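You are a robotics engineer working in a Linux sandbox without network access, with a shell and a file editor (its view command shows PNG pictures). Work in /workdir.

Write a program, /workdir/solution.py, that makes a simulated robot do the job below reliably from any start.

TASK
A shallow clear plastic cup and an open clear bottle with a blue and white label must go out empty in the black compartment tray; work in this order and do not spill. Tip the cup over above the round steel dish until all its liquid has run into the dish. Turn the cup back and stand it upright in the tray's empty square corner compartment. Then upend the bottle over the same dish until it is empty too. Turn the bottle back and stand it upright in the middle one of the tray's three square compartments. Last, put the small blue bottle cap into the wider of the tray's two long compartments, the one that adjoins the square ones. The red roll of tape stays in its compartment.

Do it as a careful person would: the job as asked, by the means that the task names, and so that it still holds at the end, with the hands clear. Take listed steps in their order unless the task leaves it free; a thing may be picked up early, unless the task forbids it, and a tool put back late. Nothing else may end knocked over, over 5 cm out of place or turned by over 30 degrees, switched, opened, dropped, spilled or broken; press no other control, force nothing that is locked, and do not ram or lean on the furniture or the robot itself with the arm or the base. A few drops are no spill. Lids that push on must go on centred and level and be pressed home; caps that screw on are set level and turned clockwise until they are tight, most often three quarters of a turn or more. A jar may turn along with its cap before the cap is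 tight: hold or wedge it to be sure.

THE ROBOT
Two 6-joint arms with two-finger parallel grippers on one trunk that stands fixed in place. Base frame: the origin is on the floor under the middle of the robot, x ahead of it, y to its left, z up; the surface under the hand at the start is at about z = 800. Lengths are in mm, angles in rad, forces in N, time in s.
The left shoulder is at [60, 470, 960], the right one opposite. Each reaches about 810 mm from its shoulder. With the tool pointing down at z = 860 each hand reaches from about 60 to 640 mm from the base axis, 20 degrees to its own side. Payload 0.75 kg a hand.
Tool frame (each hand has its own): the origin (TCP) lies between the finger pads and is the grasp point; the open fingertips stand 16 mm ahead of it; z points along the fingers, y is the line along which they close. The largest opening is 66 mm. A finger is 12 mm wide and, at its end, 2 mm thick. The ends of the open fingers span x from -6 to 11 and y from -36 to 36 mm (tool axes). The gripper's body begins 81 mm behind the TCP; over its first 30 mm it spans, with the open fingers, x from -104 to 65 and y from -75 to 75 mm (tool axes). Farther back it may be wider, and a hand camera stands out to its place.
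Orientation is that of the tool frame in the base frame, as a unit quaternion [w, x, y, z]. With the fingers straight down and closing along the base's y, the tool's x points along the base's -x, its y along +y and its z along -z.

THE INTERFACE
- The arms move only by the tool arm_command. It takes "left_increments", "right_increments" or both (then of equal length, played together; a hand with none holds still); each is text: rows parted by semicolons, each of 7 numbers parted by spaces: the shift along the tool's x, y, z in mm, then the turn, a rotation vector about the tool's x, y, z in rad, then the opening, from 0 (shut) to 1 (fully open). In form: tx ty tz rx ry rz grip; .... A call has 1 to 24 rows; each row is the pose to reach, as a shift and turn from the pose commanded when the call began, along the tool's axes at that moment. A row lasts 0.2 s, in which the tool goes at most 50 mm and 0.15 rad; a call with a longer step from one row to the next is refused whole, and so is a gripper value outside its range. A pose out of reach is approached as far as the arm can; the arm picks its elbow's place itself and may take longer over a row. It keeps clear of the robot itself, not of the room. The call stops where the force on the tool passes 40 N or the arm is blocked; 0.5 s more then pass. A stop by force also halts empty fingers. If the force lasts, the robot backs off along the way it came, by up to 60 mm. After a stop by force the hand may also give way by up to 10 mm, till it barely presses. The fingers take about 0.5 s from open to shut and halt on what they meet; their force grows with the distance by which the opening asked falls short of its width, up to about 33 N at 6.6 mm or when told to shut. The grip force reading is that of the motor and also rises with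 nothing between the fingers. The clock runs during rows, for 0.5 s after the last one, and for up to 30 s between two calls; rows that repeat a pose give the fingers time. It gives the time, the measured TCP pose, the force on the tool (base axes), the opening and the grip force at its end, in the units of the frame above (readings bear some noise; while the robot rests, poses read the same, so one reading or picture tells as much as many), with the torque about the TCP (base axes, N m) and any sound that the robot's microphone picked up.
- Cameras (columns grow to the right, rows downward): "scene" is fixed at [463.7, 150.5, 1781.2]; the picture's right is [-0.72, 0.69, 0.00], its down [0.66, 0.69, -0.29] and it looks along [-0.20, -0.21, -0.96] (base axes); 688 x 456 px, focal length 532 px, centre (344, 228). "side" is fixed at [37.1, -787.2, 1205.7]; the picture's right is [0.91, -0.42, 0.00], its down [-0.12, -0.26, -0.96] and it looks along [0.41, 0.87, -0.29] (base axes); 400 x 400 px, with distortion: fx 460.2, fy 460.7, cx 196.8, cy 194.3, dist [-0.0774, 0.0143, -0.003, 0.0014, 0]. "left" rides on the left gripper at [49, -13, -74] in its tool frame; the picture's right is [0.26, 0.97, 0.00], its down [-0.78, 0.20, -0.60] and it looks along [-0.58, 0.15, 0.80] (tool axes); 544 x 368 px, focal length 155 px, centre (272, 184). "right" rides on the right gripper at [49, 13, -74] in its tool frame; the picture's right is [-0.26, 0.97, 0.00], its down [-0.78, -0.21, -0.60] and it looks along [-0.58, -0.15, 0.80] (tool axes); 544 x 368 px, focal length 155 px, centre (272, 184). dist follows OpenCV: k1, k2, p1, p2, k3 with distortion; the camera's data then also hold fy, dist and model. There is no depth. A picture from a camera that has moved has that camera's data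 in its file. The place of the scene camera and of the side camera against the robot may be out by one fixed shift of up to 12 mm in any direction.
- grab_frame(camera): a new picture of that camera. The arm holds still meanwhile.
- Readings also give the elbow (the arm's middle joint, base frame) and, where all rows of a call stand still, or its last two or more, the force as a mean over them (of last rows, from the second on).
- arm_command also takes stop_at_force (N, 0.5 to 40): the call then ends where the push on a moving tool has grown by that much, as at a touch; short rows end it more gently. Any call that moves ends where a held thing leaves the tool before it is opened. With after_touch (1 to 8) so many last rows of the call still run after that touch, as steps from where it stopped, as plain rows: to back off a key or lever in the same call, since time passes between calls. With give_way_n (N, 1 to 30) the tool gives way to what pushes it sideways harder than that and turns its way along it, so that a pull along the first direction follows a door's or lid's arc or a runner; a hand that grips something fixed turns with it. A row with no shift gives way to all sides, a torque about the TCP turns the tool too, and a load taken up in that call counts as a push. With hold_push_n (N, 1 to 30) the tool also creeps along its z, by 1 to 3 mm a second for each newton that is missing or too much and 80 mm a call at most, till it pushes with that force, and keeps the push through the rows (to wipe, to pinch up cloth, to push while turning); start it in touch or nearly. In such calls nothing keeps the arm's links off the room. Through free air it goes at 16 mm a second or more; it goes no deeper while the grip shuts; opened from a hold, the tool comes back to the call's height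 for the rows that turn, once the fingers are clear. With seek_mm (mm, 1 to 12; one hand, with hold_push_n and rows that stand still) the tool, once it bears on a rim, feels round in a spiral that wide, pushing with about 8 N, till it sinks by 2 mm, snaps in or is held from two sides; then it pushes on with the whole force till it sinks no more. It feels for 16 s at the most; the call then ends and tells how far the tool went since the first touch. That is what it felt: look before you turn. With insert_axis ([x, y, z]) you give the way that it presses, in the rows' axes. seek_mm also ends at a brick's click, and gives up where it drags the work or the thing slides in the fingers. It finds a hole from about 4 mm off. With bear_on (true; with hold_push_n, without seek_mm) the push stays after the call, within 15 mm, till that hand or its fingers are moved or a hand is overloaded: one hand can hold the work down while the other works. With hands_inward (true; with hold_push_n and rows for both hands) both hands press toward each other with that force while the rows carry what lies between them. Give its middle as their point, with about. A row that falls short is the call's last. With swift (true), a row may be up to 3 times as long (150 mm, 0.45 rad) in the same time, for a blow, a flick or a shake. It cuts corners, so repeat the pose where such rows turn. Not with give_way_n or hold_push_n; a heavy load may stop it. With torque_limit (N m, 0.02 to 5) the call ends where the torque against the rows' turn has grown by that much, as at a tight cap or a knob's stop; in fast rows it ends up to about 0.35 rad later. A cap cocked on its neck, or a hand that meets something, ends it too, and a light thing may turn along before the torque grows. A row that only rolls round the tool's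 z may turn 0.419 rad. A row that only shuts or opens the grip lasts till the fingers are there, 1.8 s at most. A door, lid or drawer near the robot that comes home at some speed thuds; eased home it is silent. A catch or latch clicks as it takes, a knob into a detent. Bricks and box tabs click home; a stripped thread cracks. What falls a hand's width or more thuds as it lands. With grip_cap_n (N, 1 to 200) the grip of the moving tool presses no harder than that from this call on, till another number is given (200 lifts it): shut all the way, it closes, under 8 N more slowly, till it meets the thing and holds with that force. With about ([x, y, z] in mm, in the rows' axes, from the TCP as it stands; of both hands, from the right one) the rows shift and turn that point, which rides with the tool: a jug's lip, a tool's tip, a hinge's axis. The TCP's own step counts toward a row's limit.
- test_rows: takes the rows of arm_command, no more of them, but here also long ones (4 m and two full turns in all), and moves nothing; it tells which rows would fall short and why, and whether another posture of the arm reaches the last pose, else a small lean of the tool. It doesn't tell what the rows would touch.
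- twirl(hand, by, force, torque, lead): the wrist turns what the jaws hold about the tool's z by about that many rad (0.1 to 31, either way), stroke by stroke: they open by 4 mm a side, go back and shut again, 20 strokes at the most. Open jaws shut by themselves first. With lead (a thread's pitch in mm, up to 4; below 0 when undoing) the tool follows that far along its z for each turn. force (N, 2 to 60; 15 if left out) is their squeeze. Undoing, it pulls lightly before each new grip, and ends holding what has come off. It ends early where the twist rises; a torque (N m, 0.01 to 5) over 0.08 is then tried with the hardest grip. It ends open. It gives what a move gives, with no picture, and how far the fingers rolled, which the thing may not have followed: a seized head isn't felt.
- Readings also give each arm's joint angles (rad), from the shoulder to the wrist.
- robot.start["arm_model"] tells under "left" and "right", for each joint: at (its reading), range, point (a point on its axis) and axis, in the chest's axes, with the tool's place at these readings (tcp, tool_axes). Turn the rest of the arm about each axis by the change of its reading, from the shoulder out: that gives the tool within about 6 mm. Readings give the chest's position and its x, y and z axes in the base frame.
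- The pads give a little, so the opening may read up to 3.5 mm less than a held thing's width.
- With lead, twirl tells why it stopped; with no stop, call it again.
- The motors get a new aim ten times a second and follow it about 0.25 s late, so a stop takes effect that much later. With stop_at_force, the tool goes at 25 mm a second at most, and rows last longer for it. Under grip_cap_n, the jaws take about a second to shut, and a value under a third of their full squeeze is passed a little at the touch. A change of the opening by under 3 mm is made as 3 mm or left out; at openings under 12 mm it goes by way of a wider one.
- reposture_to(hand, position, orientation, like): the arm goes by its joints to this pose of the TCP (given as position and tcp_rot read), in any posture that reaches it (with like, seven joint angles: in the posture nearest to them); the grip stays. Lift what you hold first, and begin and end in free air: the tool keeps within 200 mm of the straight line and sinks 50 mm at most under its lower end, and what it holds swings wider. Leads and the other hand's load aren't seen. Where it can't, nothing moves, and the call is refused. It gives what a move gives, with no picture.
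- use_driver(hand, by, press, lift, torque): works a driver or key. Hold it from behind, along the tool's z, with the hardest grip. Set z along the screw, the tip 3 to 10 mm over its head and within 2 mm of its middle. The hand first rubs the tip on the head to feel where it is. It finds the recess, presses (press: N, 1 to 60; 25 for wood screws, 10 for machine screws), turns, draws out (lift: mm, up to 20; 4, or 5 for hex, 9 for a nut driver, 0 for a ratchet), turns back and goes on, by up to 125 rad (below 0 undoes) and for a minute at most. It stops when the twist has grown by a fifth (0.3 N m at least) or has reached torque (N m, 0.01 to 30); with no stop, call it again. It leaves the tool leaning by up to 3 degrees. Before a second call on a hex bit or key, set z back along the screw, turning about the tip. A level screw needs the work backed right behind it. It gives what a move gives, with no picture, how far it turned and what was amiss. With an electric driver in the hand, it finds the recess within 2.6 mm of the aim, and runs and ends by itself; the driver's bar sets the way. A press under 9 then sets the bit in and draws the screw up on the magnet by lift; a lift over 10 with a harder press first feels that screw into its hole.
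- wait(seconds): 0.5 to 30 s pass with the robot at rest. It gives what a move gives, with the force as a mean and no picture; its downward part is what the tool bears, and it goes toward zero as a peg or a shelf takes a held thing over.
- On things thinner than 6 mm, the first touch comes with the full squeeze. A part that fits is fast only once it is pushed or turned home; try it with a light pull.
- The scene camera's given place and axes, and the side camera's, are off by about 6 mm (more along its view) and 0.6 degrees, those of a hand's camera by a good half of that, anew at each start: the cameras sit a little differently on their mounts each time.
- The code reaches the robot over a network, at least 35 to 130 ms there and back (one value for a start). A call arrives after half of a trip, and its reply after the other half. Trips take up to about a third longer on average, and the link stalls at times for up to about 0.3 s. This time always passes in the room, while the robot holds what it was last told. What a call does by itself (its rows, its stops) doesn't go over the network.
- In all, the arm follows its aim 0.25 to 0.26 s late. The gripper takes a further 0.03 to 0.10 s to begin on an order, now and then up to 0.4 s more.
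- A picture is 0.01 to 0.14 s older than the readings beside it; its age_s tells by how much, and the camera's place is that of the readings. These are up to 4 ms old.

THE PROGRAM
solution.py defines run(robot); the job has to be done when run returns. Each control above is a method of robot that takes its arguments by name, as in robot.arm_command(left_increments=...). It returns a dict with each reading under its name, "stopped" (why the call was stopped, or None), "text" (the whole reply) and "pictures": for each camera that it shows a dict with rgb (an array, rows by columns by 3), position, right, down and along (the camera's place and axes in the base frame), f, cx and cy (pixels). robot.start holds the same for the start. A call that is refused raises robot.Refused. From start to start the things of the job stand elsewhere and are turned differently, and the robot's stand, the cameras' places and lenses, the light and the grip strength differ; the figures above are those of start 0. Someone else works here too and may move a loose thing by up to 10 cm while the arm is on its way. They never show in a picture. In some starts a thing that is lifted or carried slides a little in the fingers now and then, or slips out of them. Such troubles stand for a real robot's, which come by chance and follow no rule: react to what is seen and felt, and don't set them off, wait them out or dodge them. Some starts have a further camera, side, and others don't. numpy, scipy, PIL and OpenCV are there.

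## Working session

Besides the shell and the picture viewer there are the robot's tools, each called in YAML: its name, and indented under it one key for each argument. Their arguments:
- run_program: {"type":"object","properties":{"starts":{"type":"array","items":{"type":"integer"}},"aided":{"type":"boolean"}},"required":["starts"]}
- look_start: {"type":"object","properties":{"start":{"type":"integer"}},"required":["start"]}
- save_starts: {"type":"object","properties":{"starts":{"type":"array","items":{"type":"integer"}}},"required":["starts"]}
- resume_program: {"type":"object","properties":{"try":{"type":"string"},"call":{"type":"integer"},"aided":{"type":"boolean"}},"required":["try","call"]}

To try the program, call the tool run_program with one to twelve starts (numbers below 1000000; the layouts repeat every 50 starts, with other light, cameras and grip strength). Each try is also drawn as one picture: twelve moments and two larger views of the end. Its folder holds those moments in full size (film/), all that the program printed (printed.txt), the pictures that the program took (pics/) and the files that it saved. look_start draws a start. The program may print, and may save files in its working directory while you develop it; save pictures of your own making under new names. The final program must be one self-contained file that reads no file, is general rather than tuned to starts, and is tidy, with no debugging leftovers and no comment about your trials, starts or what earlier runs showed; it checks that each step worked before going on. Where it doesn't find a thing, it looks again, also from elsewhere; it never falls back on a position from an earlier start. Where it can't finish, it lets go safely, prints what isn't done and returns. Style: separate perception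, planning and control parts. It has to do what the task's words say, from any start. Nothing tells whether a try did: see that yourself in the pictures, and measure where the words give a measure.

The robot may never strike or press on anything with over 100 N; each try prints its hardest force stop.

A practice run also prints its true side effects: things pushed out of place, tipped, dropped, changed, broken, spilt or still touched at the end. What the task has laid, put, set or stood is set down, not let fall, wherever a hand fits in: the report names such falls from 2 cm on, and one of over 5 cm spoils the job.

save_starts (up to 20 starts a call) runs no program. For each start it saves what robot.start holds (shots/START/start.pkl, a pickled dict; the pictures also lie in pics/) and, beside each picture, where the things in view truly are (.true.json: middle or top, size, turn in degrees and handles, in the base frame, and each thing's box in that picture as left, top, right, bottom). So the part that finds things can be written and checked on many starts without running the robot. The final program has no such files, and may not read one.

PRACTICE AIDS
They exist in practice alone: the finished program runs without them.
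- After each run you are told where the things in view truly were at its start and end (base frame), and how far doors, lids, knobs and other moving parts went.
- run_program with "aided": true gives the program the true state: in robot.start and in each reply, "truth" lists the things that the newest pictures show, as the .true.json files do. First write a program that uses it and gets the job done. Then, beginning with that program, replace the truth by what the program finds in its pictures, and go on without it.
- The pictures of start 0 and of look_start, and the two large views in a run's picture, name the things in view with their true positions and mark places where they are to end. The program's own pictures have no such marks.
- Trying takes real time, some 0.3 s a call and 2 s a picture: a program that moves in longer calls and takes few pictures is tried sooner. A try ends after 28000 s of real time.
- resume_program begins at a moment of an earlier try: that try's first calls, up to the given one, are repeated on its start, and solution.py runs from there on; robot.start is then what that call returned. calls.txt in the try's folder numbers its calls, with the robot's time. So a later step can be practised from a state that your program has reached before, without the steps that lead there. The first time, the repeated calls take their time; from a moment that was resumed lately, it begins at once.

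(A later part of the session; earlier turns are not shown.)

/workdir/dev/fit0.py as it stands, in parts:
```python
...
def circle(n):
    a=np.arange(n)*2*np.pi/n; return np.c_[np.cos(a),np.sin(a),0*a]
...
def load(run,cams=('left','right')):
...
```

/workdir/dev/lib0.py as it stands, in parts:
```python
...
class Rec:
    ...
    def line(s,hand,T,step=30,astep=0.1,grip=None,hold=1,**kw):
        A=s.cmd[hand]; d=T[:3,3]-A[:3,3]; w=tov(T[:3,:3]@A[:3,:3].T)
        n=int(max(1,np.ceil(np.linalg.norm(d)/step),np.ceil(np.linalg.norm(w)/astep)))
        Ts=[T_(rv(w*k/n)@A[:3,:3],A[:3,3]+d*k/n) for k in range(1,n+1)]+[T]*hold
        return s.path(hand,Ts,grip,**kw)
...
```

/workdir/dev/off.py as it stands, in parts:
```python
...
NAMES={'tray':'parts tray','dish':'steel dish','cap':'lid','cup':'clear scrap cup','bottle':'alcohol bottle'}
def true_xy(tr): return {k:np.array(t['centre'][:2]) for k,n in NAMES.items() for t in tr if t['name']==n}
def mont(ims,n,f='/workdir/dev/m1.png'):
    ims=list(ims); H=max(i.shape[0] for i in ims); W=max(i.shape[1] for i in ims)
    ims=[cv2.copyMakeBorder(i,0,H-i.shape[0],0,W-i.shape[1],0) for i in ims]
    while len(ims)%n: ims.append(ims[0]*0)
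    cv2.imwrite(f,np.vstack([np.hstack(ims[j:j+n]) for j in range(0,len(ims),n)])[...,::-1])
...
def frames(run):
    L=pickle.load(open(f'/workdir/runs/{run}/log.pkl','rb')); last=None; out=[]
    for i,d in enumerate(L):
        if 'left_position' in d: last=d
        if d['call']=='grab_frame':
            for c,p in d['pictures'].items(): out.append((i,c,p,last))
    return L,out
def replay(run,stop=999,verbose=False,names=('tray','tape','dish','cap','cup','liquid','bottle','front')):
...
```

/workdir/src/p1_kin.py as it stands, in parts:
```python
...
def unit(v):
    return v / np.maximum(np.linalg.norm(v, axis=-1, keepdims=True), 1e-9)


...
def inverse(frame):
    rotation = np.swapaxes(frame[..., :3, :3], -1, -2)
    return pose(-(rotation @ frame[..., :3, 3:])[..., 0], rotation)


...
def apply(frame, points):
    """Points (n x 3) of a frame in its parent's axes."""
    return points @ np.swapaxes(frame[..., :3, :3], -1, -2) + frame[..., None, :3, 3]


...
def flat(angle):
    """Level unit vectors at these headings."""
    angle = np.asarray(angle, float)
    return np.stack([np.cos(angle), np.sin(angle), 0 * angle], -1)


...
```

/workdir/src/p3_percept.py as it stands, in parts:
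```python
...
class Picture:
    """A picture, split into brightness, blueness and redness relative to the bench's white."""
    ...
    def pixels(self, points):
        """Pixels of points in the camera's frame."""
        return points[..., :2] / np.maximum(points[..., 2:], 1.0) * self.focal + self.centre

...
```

```bash
cd /workdir; cat dev/off.py dev/a8.py dev/lib0.py dev/e3.py
```

```text
import pickle, sys, glob, time
exec(''.join(open(f).read() for f in sorted(glob.glob('/workdir/src/p[0-9]*.py'))))
np.set_printoptions(precision=2,suppress=True,linewidth=200)
NAMES={'tray':'parts tray','dish':'steel dish','cap':'lid','cup':'clear scrap cup','bottle':'alcohol bottle'}
def true_xy(tr): return {k:np.array(t['centre'][:2]) for k,n in NAMES.items() for t in tr if t['name']==n}
def mont(ims,n,f='/workdir/dev/m1.png'):
    ims=list(ims); H=max(i.shape[0] for i in ims); W=max(i.shape[1] for i in ims)
    ims=[cv2.copyMakeBorder(i,0,H-i.shape[0],0,W-i.shape[1],0) for i in ims]
    while len(ims)%n: ims.append(ims[0]*0)
    cv2.imwrite(f,np.vstack([np.hstack(ims[j:j+n]) for j in range(0,len(ims),n)])[...,::-1])
def draw(m,rgb,z=2,mask=False):
    im=rgb.copy()
    if mask: im[m.hidden]=im[m.hidden]//2+np.uint8([60,0,0])
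    im=cv2.resize(im,None,fx=z,fy=z,interpolation=cv2.INTER_CUBIC); views=m.views(m.estimate.mean)
    for name,edge in m.tracks:
        u,n,s=m.picture.trace(edge,views[name]); st=m.picture.strength(edge.cue,u,n,s)
        for p,a in zip(u,st): cv2.circle(im,tuple(((p+.5)*z-.5).round().astype(int).tolist()),1,(0,255,0) if a>.35 else (255,0,255),-1)
    return im
def truth_est(start,W,s=.35):
    e=Estimate(start); e.reset('bench',[0]*6)
    for k,p in W.items(): e.attach(k,'bench',pose([*p,0]),[s,s,0,0,0,.001*(k=='tray')])
    e.attach('tape','tray',pose([-38,-74,4]),[.3,.3,0,0,0,0]); e.attach('front','tray',pose([-105,0,0]),[.3,0,0,0,0,0]); e.attach('liquid','cup',pose(CUP_POOL[1]*Z),[0,0,3,0,0,0])
    return e
def frames(run):
    L=pickle.load(open(f'/workdir/runs/{run}/log.pkl','rb')); last=None; out=[]
    for i,d in enumerate(L):
        if 'left_position' in d: last=d
        if d['call']=='grab_frame':
            for c,p in d['pictures'].items(): out.append((i,c,p,last))
    return L,out
def replay(run,stop=999,verbose=False,names=('tray','tape','dish','cap','cup','liquid','bottle','front')):
    L,F=frames(run); e=truth_est(L[0],true_xy(L[0]['truth'])); out=[]
    for i,c,p,r in F:
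        if c=='side' or i>stop: continue
        e.note(r); e.age_play(); pic=Picture(c,p); t=time.time()
        m=Matcher(e,pic,[*names]+([c] if c in HANDS and e.gaps[c]>15 else [])); res=m.match(); e.mean,e.covariance=res.mean,res.covariance
        if verbose: print(i,c,'%.1fs'%(time.time()-t),'%.0f'%res.score,' '.join(f'{k}:{res.shares[k]:.2f}/{res.counts[k]}' for k in sorted(res.shares)))
        out.append(dict(i=i,c=c,p=p,pic=pic,m=m,res=res,cam=e.frame(c+' camera'),fr={k:e.frame(k) for k in names},im=draw(m,p['rgb'],1.5,True),q=e.joints.get(c),gap=e.gaps.get(c)))
    return e,out
from off import *
e,o=replay('005_start6',verbose=True)
for h in HANDS: print(np.degrees(e.mean[e.slots[h]]),e.mean[e.slots[h+' camera']])
mont([o[k]['im'] for k in (3,10,22,25)],2)
import numpy as np, pickle, time
from scipy.spatial.transform import Rotation as Rot
def rv(v): return Rot.from_rotvec(np.asarray(v,float)).as_matrix()
def tov(R): return Rot.from_matrix(R).as_rotvec()
def q2R(q): return Rot.from_quat([q[1],q[2],q[3],q[0]]).as_matrix()
def R2q(R):
    q=Rot.from_matrix(R).as_quat(); return [float(q[3]),float(q[0]),float(q[1]),float(q[2])]
def T_(R,p):
    T=np.eye(4); T[:3,:3]=R; T[:3,3]=p; return T
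def inv(T): return T_(T[:3,:3].T,-T[:3,:3].T@T[:3,3])
def Rx(a): return rv([a,0,0])
def Ry(a): return rv([0,a,0])
def Rz(a): return rv([0,0,a])
TOOL0=np.array([[0,0,1.],[0,1,0],[-1,0,0]])
def toolR(heading,pitch,roll=0):
    return Rz(heading)@Ry(pitch)@Rx(roll)@TOOL0
SH={'left':np.array([60,470,960.]),'right':np.array([60,-470,960.])}
SG={'left':-1,'right':1}
def fk(hand,q,full=False):
    s=SG[hand]
    R1=Rz(s*q[0]); R2=R1@Ry(q[1]); e=SH[hand]+R2@[60,0,300]
    R3=R2@Ry(q[2]-np.pi/2); w=e+R3@[300,0,0]
    R4=R3@Rx(s*q[3]); R5=R4@Ry(q[4]); R6=R5@Rx(s*q[5])
    T=T_(R6@TOOL0,w+R6@[199.7,0,0])
    if full: return T,[SH[hand],SH[hand],e,w,w,w],[s*R1[:,2],R2[:,1],R3[:,1],s*R4[:,0],R5[:,1],s*R6[:,0]]
    return T
def q6(r,hand):
    j=r[hand+'_joint angles']; return np.array([j[0],j[1],j[3],j[4],j[5],j[6]])
def pose(r,hand): return T_(q2R(r[hand+'_tcp_rot']),r[hand+'_position'])
class Rec:
    def __init__(s,robot):
        s.robot=robot; s.log=[]; s.r=robot.start; s.cmd={h:pose(s.r,h) for h in SH}; s.g={h:1.0 for h in SH}
        s.add('start',{},robot.start)
    def add(s,name,kw,r):
        d={k:v for k,v in r.items() if k!='pictures'}
        d['call']=name; d['kw']=kw; d['cmd']={h:s.cmd[h].copy() for h in s.cmd}
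        d['pics']=list(r.get('pictures',{}).keys())
        if name in('grab_frame','start'): d['pictures']={c:dict(p) for c,p in r['pictures'].items()}
        s.log.append(d)
        if 'left_position' in r: s.r=r
        return r
    def call(s,name,**kw):
        return s.add(name,kw,getattr(s.robot,name)(**kw))
    def save(s): pickle.dump(s.log,open('log.pkl','wb'))
    def repost(s,hand,T,**kw):
        s.cmd[hand]=T.copy()
        return s.call('reposture_to',hand=hand,position=[float(v) for v in T[:3,3]],orientation=R2q(T[:3,:3]),**kw)
    def path(s,hand,Ts,grip=None,**kw):
        if grip is not None: s.g[hand]=grip
        for i in range(0,len(Ts),24):
            C=inv(s.cmd[hand]); rows=[]
            for T in Ts[i:i+24]:
                D=C@T; rows.append(' '.join('%.4f'%v for v in [*D[:3,3],*tov(D[:3,:3]),s.g[hand]]))
            s.cmd[hand]=Ts[i:i+24][-1].copy()
            r=s.call('arm_command',**{hand+'_increments':'; '.join(rows)},**kw)
            if r['stopped']: print('STOPPED',r['stopped']); break
        return r
    def line(s,hand,T,step=30,astep=0.1,grip=None,hold=1,**kw):
        A=s.cmd[hand]; d=T[:3,3]-A[:3,3]; w=tov(T[:3,:3]@A[:3,:3].T)
        n=int(max(1,np.ceil(np.linalg.norm(d)/step),np.ceil(np.linalg.norm(w)/astep)))
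        Ts=[T_(rv(w*k/n)@A[:3,:3],A[:3,3]+d*k/n) for k in range(1,n+1)]+[T]*hold
        return s.path(hand,Ts,grip,**kw)
    def rep(s,hand,tag=''):
        P=pose(s.r,hand); C=s.cmd[hand]
        print(tag,hand,'t',s.r['t'],'pos',P[:3,3].round(1),'err',(P[:3,3]-C[:3,3]).round(1),np.degrees(tov(P[:3,:3]@C[:3,:3].T)).round(1),'q',q6(s.r,hand),'F',s.r[hand+'_wrist_force'],'gap',s.r[hand+'_finger_gap'],s.r[hand+'_gripper_force'])
    def pic(s,cam): return s.call('grab_frame',camera=cam)['pictures'][cam]
def truth(r,name):
    return [t for t in r['truth'] if t['name']==name]
def headto(hand,p): return np.arctan2(p[1]-SH[hand][1],p[0]-SH[hand][0])
LO=np.array([-3.05,-1.81,0.35,-3.05,-1.83,-3.05]); HI=np.array([3.05,1.22,3.1,3.05,2.19,3.05])
def wrap(a): return (a+np.pi)%(2*np.pi)-np.pi
def ik(hand,T,ref=None):
    s=SG[hand]; w=T[:3,3]-199.7*T[:3,2]-SH[hand]
    hd=np.arctan2(w[1],w[0]); r=np.hypot(w[0],w[1]); d=np.hypot(r,w[2]); a=np.hypot(60,300)
    c=(d*d-a*a-300**2)/(2*a*300)
    if abs(c)>1: return None
    bend=np.arccos(c); up=np.arctan2(r,w[2])-np.arctan2(300*np.sin(bend),a+300*np.cos(bend))
    q2=up-np.arctan2(60,300); q3=bend+np.arctan2(60,300)
    M=(Rz(hd)@Ry(q2+q3-np.pi/2)).T@T[:3,:3]@TOOL0.T
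    out=[]
    for sg in (1,-1):
        b=sg*np.arccos(np.clip(M[0,0],-1,1))
        a4=np.arctan2(sg*M[1,0],-sg*M[2,0]) if abs(np.sin(b))>1e-6 else 0
        N=(Rx(a4)@Ry(b)).T@M; a6=np.arctan2(N[2,1],N[1,1])
        q=np.array([s*hd,q2,q3,s*a4,b,s*a6])
        if (q>=LO).all() and (q<=HI).all(): out.append(q)
    if not out: return None
    if ref is None: return min(out,key=lambda q:abs(q[3]))
    return min(out,key=lambda q:np.abs(q-ref).sum())
def jmove(R,hand,qb,grip=None,step=35,astep=0.11,hold=1,**kw):
    qa=R.q[hand]
    n=1
    while True:
        Ts=[fk(hand,qa+(qb-qa)*k/n) for k in range(n+1)]
        if all(np.linalg.norm(A[:3,3]-B[:3,3])<step and np.linalg.norm(tov(A[:3,:3].T@B[:3,:3]))<astep for A,B in zip(Ts,Ts[1:])) and np.abs(qb-qa).max()/n<0.15: break
        n+=1
    R.q[hand]=qb.copy()
    r=R.path(hand,Ts[1:]+[Ts[-1]]*hold,grip,**kw); R.log[-1]['qcmd']=(hand,qa.copy(),qb.copy())
    ex=[l for l in r['text'].split('\n') if not l.startswith(('left_','right_','chest','t:')) and 'joints allow' not in l]
    if ex: print(ex)
    return r
def goto(R,hand,T,**kw):
    q=ik(hand,T,R.q[hand])
    if q is None: print('NO IK',T[:3,3]); return None
    return jmove(R,hand,q,**kw)
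def park(R,hand):
    q=np.array([0.0,-0.3,1.7,0,1.5,0]); T=fk(hand,q)
    if not hasattr(R,'q'): R.q={}
    if hand not in R.q:
        R.repost(hand,T,like=[*map(float,q[:2]),0.0,*map(float,q[2:])]); R.q[hand]=q
    else: jmove(R,hand,q)
def run(robot):
    R=Rec(robot)
    try:
        g=lambda n:np.array([*truth(robot.start,n)[0]['centre'][:2],800.])
        tr,cup,bot,dish=g('parts tray'),g('clear scrap cup'),g('alcohol bottle'),g('steel dish')
        park(R,'right'); park(R,'left'); R.pic('scene')
        def at(hand,p,pit,roll=0,yaw=0,**kw):
            r=goto(R,hand,T_(toolR(headto(hand,p)+yaw,pit,roll),p),**kw)
            if r and r['stopped']: raise SystemExit
        # fingers against the bench, several openings
        for hand,p in (('left',[400,420,900]),('right',[400,-420,900])):
            at(hand,np.array(p),2.0)
            for o in (1,0.6,0.3,0):
                R.path(hand,[R.cmd[hand]]*4,grip=o); R.pic(hand); R.rep(hand)
            R.path(hand,[R.cmd[hand]]*4,grip=1); park(R,hand)
        # tray close-ups
        for d,pit,roll in (([0,0,130],1.9,0),([0,40,110],1.8,1.0),([0,40,110],1.8,-1.0),([-20,60,100],1.7,2.4),([-20,60,100],1.7,0.8),([20,-50,90],1.9,-0.6),([0,60,90],1.3,0),([-40,120,90],1.0,0)):
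            at('right',tr+d,pit,roll); R.pic('right')
        at('right',tr+[0,0,200],1.3); park(R,'right')
        # right hand looks at the left gripper
        at('left',np.array([380,0,1050.]),0.1,yaw=0.9) 
        for p,pit in (([330,-170,1030],0.55),([400,-170,1000],0.3)):
            at('right',np.array(p,float),pit,yaw=0.4); R.pic('right'); R.pic('side')
        at('left',np.array([380,0,1050.]),0.1,roll=1.57,yaw=0.9); R.pic('right'); R.pic('side')
        park(R,'right'); park(R,'left')
        # cup and bottle from the side
        for p,back,h,pit in ((cup,30,75,1.5),(cup,60,45,1.0),(cup,20,60,1.2)):
            hd=headto('left',p); at('left',p+[-back*np.cos(hd),-back*np.sin(hd),h],pit); R.pic('left')
        at('left',cup+[0,0,200],1.2)
        for p,back,h,pit in ((bot,90,200,0.9),(bot,90,110,0.8),(bot,50,90,0.7),(bot,50,130,0.5),(bot,90,200,0.9)):
            hd=headto('left',p); at('left',p+[-back*np.cos(hd),-back*np.sin(hd),h],pit); R.pic('left')
        park(R,'left')
    finally:
        R.save()
```

```bash
cd /workdir/dev; cat > a9.py <<'E'
from off import *
e,o=replay('005_start6',verbose=True,names=('tray','tape','dish','cap','cup','front'))
for h in HANDS: print(np.degrees(e.mean[e.slots[h]]),e.mean[e.slots[h+' camera']])
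pickle.dump([{k:v for k,v in x.items() if k not in('m','res','pic')} for x in o],open('o5.pkl','wb'))
mont([cv2.resize(x['p']['rgb'],None,fx=1.4,fy=1.4,interpolation=cv2.INTER_CUBIC) for x in o[-8:-2]],2)
E
python a9.py
```

```text
3 scene 0.5s 138 cap:0.50/16 cup:0.54/56 dish:1.00/21 tape:1.00/20 tray:0.98/62
6 left 0.4s 63 cup:0.92/37 left:1.00/36
8 left 0.1s 67 cup:0.91/35 left:0.97/36
10 left 0.1s 64 cup:0.94/32 left:0.94/36
12 left 0.0s 18 cup:0.86/21
17 right 0.3s 43 front:0.50/2 right:1.00/36 tape:0.00/2 tray:1.00/7
19 right 0.3s 40 right:1.00/36 tape:0.00/3 tray:0.88/8
21 right 0.4s 48 right:1.00/36 tape:0.00/3 tray:0.80/15
23 right 0.2s 14 front:1.00/1 tape:0.00/3 tray:0.81/16
27 right 0.5s 88 cap:0.50/16 dish:0.83/6 front:1.00/5 right:0.42/36 tape:0.87/23 tray:1.00/44
29 right 0.4s 88 dish:1.00/1 front:1.00/13 right:0.56/36 tape:0.91/22 tray:1.00/38
31 right 0.4s 62 dish:0.93/14 front:0.69/13 right:0.22/36 tape:0.78/9 tray:1.00/27
34 right 0.4s 80 front:0.57/14 right:0.53/36 tape:0.67/21 tray:0.95/44
36 right 0.5s 90 front:1.00/12 right:0.50/36 tape:0.95/21 tray:1.00/44
38 right 0.1s 87 cap:0.11/9 dish:0.83/18 front:0.00/3 right:0.42/36 tape:0.73/22 tray:0.98/42
40 right 0.4s 56 cap:0.62/13 dish:0.55/11 front:0.33/3 right:0.53/36 tray:1.00/23
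42 right 0.4s 100 cap:0.75/8 cup:0.95/40 dish:0.56/16 front:1.00/4 right:0.92/36 tray:1.00/16
48 right 0.1s 88 cap:0.50/16 cup:0.68/19 dish:0.83/18 front:1.00/7 right:0.78/36 tray:1.00/21
51 right 0.4s 55 cap:0.44/16 cup:0.00/4 dish:0.77/13 front:1.00/1 right:1.00/36 tray:1.00/2
54 right 0.1s 52 cap:0.44/16 cup:0.00/4 dish:0.85/13 front:0.00/1 right:0.92/36 tray:1.00/3
61 left 0.3s 68 cup:0.73/56 left:0.94/36
63 left 0.1s 71 cup:0.77/56 left:0.92/36
65 left 0.1s 59 cup:0.78/45 left:0.92/36
68 left 0.6s 63 cup:0.36/11 dish:0.06/16 front:1.00/13 left:0.75/36 tape:0.47/15 tray:0.72/32
70 left 0.1s 53 dish:0.00/6 front:1.00/11 left:0.81/36 tray:0.79/19
72 left 0.1s 61 dish:0.00/6 front:1.00/13 left:0.89/36 tray:1.00/19
74 left 0.1s 67 dish:0.07/14 front:0.55/11 left:0.81/36 tape:0.30/20 tray:0.82/51
76 left 0.5s 67 cup:0.50/10 dish:0.00/16 front:1.00/12 left:0.75/36 tape:0.67/6 tray:0.79/29
[-0.13 -0.21  0.52  1.43 -1.65 -0.27] [ 3.8   3.11  6.45  0.    0.01 -0.  ]
[ 0.3  -0.08  0.29 -1.02 -0.62 -1.58] [ 2.37 -1.77  0.97  0.   -0.    0.  ]
```

View /workdir/dev/m1.png

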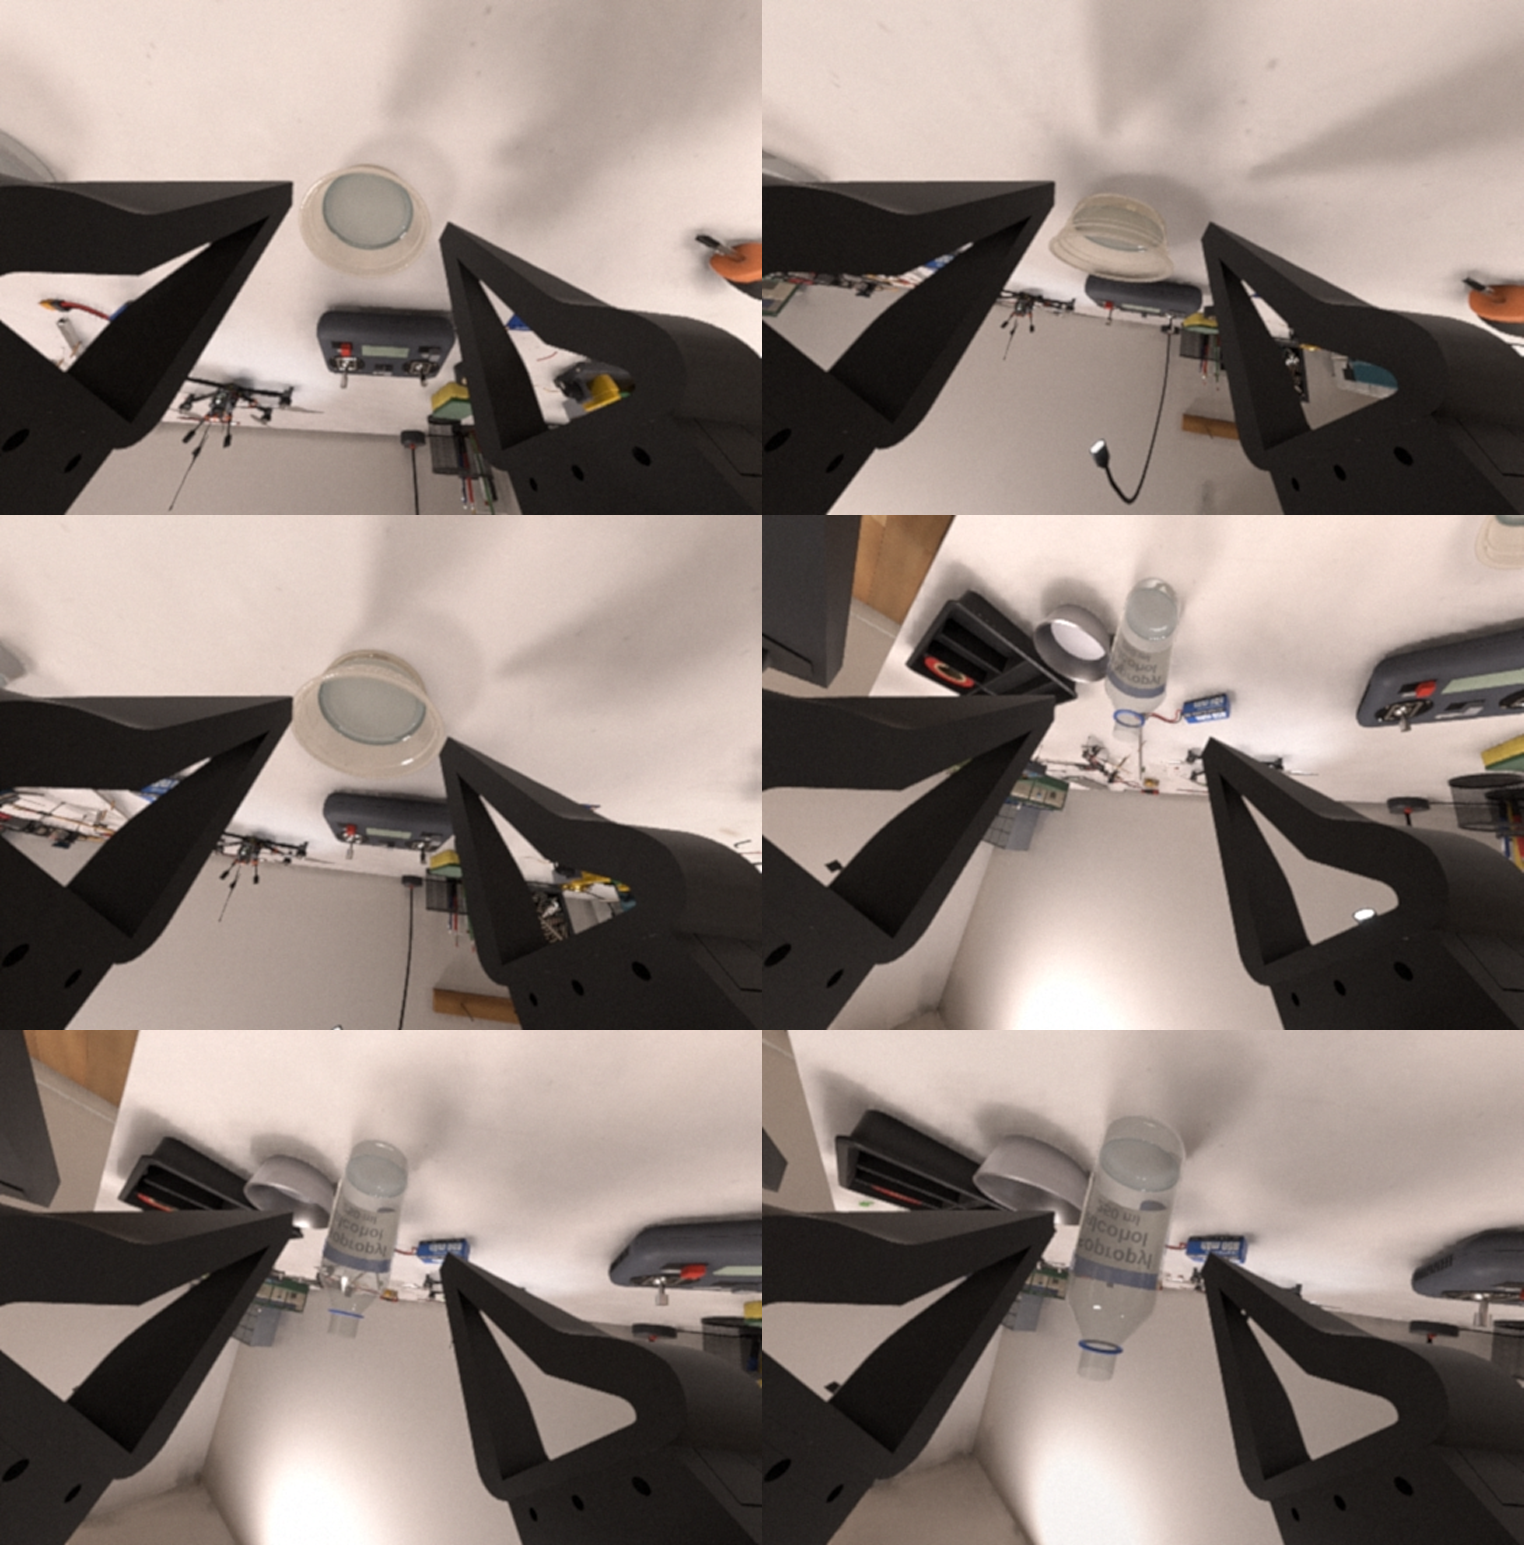

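```bash
cd /workdir/dev; cat > a10.py <<'E'
from off import *
o=pickle.load(open('o5.pkl','rb'))
L,F=frames('005_start6'); W=true_xy(L[0]['truth']); print(W)
for t in L[0]['truth']:
    if t['name'] in NAMES.values(): print(t)
def rect(x,c,half=60,z=5,zc=20):
    # virtual view: plane through the thing's axis, facing the camera
    cam=x['cam']; d=np.r_[c,800]-cam[:3,3]; h=unit(d*[1,1,0]); r=np.cross(h,Z)
    u=np.arange(-half,half,1/z); v=np.arange(zc+half*1.,zc-half*1.,-1/z)
    return r,u,v
def zoom(x,c,zc,half,n=380,prof=None,rings=()):
    cam=x['cam']; C=np.r_[c,800+zc]; d=unit(C-cam[:3,3]); r=unit(np.cross(d,Z)); dn=np.cross(d,r)
    g=np.linspace(-half,half,n); P=C+g[None,:,None]*r+g[:,None,None]*dn
    pic=Picture(x['c'],x['p']); uv=pic.pixels(apply(inverse(cam),P.reshape(-1,3))).reshape(n,n,2).astype(np.float32)
    im=cv2.remap(x['p']['rgb'],uv,None,cv2.INTER_CUBIC)
    D=np.linalg.norm(C-cam[:3,3])
    for R_,z_ in rings:
        pts=np.r_[c,800+z_]+R_*flat(np.arange(24)*np.pi/12)-cam[:3,3]
        a=np.c_[pts@r,pts@dn]*D/(pts@d)[:,None]
        for p in (a+half)/(2*half)*(n-1): cv2.circle(im,(int(p[0]+.5),int(p[1]+.5)),1,(255,0,0),-1)
    cv2.putText(im,str(x['i']),(3,14),0,.5,(0,0,255))
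    return im
if __name__=='__main__':
    by={x['i']:x for x in o}
    ims=[zoom(by[i],W['cap'],8,25,rings=CAP) for i in (3,27,40,42)]
    ims+=[zoom(by[i],W['dish'],18,60,rings=DISH) for i in (3,38,42,68)]
    ims+=[zoom(by[i],W['cup'],16,50,rings=CUP) for i in (6,61,63,65)]
    ims+=[zoom(by[i],W['bottle'],74,90,rings=BOTTLE) for i in (42,68,72,74)]
    mont(ims,4)
E
python a10.py
```

```text
{'tray': array([ 335., -130.]), 'dish': array([355.,  50.]), 'cap': array([440., 110.]), 'cup': array([389., 390.]), 'bottle': array([366., 149.])}
{'name': 'clear scrap cup', 'centre': [389.0, 390.0, 816.0], 'size': [79.0, 77.0, 33.0], 'yaw': 131.0, 'tilt': 0, 'foot_top_z': [800.0, 833.0]}
{'name': 'steel dish', 'centre': [355.0, 50.0, 818.0], 'size': [90.0, 88.0, 36.0], 'yaw': -90.0, 'tilt': 0, 'foot_top_z': [800.0, 836.0]}
{'name': 'alcohol bottle', 'centre': [366.0, 149.0, 874.0], 'size': [56.0, 56.0, 148.0], 'yaw': 28.0, 'tilt': 0, 'foot_top_z': [800.0, 948.0]}
{'name': 'lid', 'centre': [440.0, 110.0, 808.0], 'size': [28.0, 28.0, 16.0], 'yaw': -90.0, 'tilt': 0, 'foot_top_z': [800.0, 816.0]}
{'name': 'parts tray', 'centre': [335.0, -130.0, 817.0], 'size': [240.0, 170.0, 35.0], 'yaw': -90.0, 'tilt': 0, 'foot_top_z': [800.0, 835.0]}
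```

View /workdir/dev/m1.png

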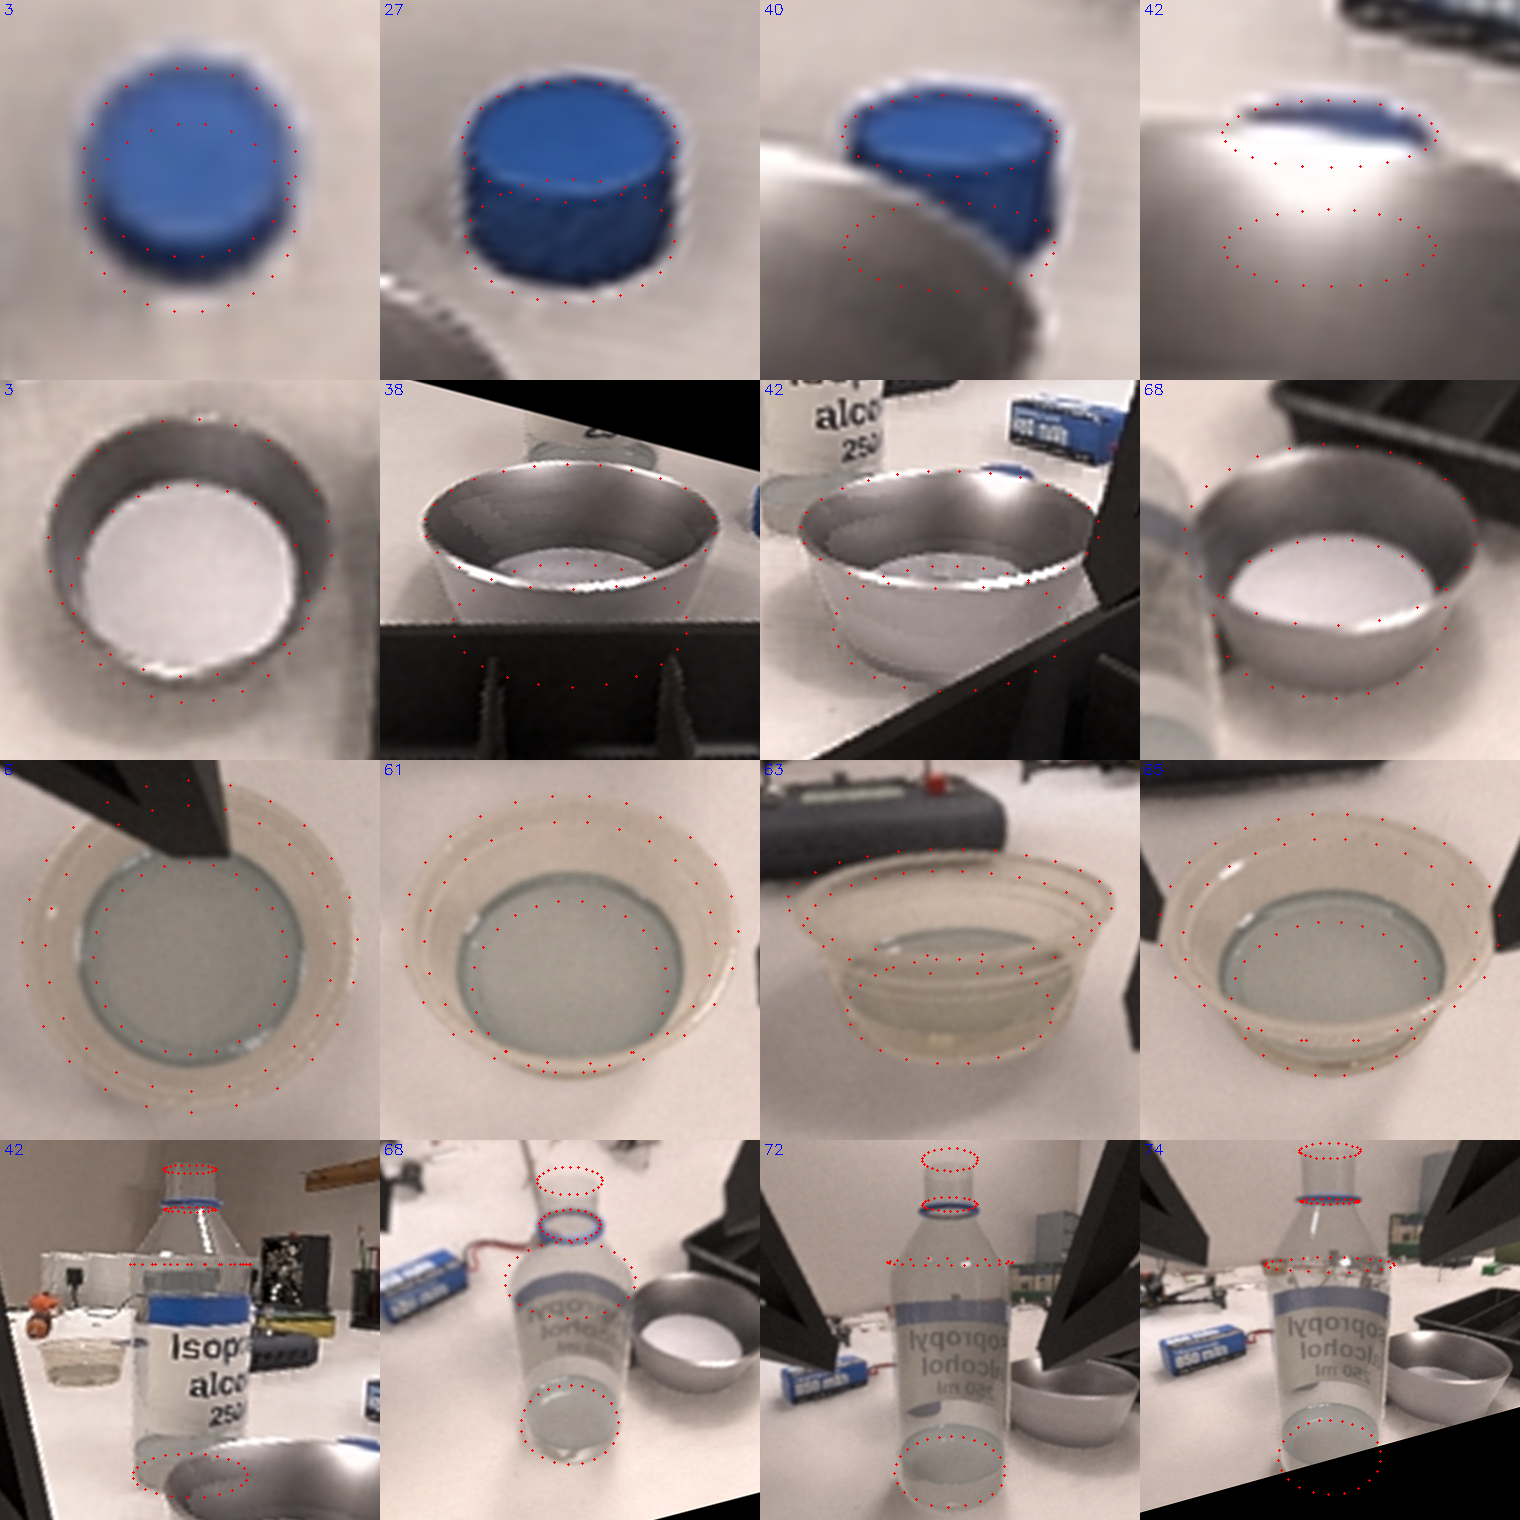

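```bash
cd /workdir/dev; cat > a11.py <<'E'
from a10 import *
by={x['i']:x for x in o}
def st(im): 
    lo,hi=np.percentile(im,[8,99.5]); return np.uint8(np.clip((im-lo)/(hi-lo),0,1)*255)
ims=[st(zoom(by[i],W['cup'],16,45,n=500)) for i in (63,65,42)]
ims+=[st(zoom(by[i],W['bottle'],z,45,n=500)) for i,z in ((72,115),(74,115),(72,30))]
mont(ims,3)
E
python a11.py
```

```text
{'tray': array([ 335., -130.]), 'dish': array([355.,  50.]), 'cap': array([440., 110.]), 'cup': array([389., 390.]), 'bottle': array([366., 149.])}
{'name': 'clear scrap cup', 'centre': [389.0, 390.0, 816.0], 'size': [79.0, 77.0, 33.0], 'yaw': 131.0, 'tilt': 0, 'foot_top_z': [800.0, 833.0]}
{'name': 'steel dish', 'centre': [355.0, 50.0, 818.0], 'size': [90.0, 88.0, 36.0], 'yaw': -90.0, 'tilt': 0, 'foot_top_z': [800.0, 836.0]}
{'name': 'alcohol bottle', 'centre': [366.0, 149.0, 874.0], 'size': [56.0, 56.0, 148.0], 'yaw': 28.0, 'tilt': 0, 'foot_top_z': [800.0, 948.0]}
{'name': 'lid', 'centre': [440.0, 110.0, 808.0], 'size': [28.0, 28.0, 16.0], 'yaw': -90.0, 'tilt': 0, 'foot_top_z': [800.0, 816.0]}
{'name': 'parts tray', 'centre': [335.0, -130.0, 817.0], 'size': [240.0, 170.0, 35.0], 'yaw': -90.0, 'tilt': 0, 'foot_top_z': [800.0, 835.0]}
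```

View /workdir/dev/m1.png

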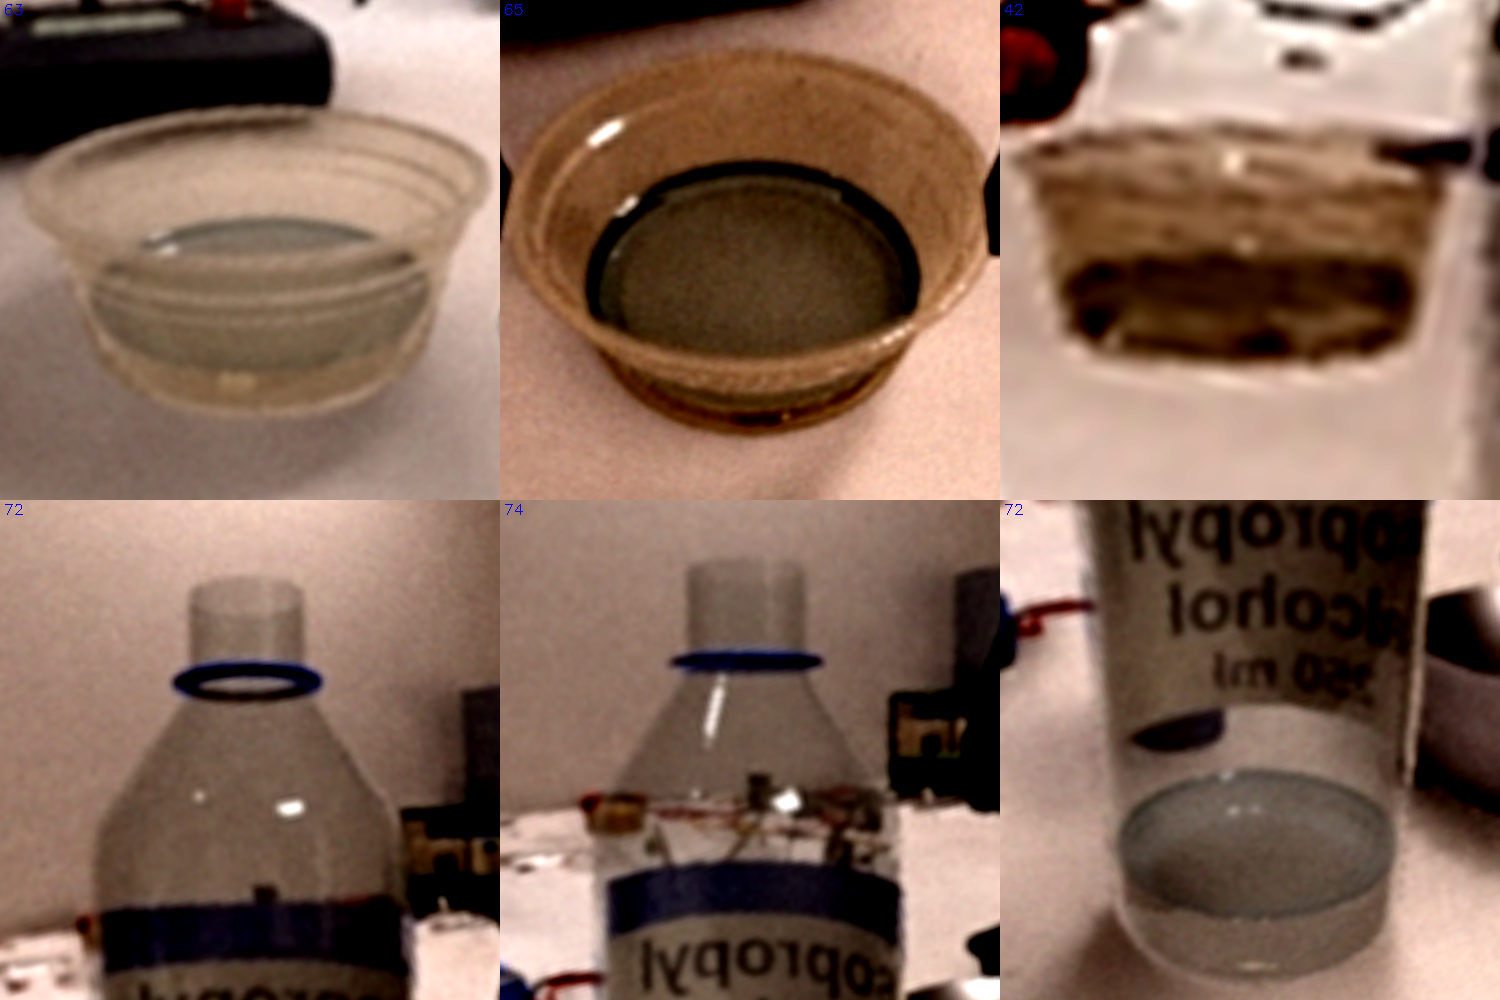

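```bash
cd /workdir/dev; cat > a12.py <<'E'
from a10 import *
by={x['i']:x for x in o}
def plane(x,z,s=3):
    gx=np.arange(-95,95,1/s); gy=np.arange(-130,130,1/s)
    P=np.stack(np.broadcast_arrays(gx[:,None],gy[None,:],z*1.0),-1)
    pic=Picture(x['c'],x['p']); uv=pic.pixels(apply(inverse(x['cam'])@x['fr']['tray'],P.reshape(-1,3))).reshape(*P.shape[:2],2).astype(np.float32)
    im=cv2.remap(x['p']['rgb'],uv,None,cv2.INTER_CUBIC); im=np.uint8(np.clip((im-8.)/60,0,1)*255)
    for v in range(-120,121,10): cv2.line(im,(int((v+130)*s),0),(int((v+130)*s),8 if v%50 else 16),(255,0,0))
    for v in range(-90,91,10): cv2.line(im,(0,int((v+95)*s)),(8 if v%50 else 16,int((v+95)*s)),(255,0,0))
    print(x['i'],(inverse(x['fr']['tray'])@x['cam'])[:3,3])
    return im
mont([plane(by[27],35),plane(by[34],35),plane(by[29],35),plane(by[36],35)],2)
E
python a12.py
```

```text
{'tray': array([ 335., -130.]), 'dish': array([355.,  50.]), 'cap': array([440., 110.]), 'cup': array([389., 390.]), 'bottle': array([366., 149.])}
{'name': 'clear scrap cup', 'centre': [389.0, 390.0, 816.0], 'size': [79.0, 77.0, 33.0], 'yaw': 131.0, 'tilt': 0, 'foot_top_z': [800.0, 833.0]}
{'name': 'steel dish', 'centre': [355.0, 50.0, 818.0], 'size': [90.0, 88.0, 36.0], 'yaw': -90.0, 'tilt': 0, 'foot_top_z': [800.0, 836.0]}
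{'name': 'alcohol bottle', 'centre': [366.0, 149.0, 874.0], 'size': [56.0, 56.0, 148.0], 'yaw': 28.0, 'tilt': 0, 'foot_top_z': [800.0, 948.0]}
{'name': 'lid', 'centre': [440.0, 110.0, 808.0], 'size': [28.0, 28.0, 16.0], 'yaw': -90.0, 'tilt': 0, 'foot_top_z': [800.0, 816.0]}
{'name': 'parts tray', 'centre': [335.0, -130.0, 817.0], 'size': [240.0, 170.0, 35.0], 'yaw': -90.0, 'tilt': 0, 'foot_top_z': [800.0, 835.0]}
27 [-26.17  -9.63 206.94]
34 [-10.55 118.33 140.61]
29 [-39.    68.17 174.98]
36 [-66.69  70.87 152.82]
```

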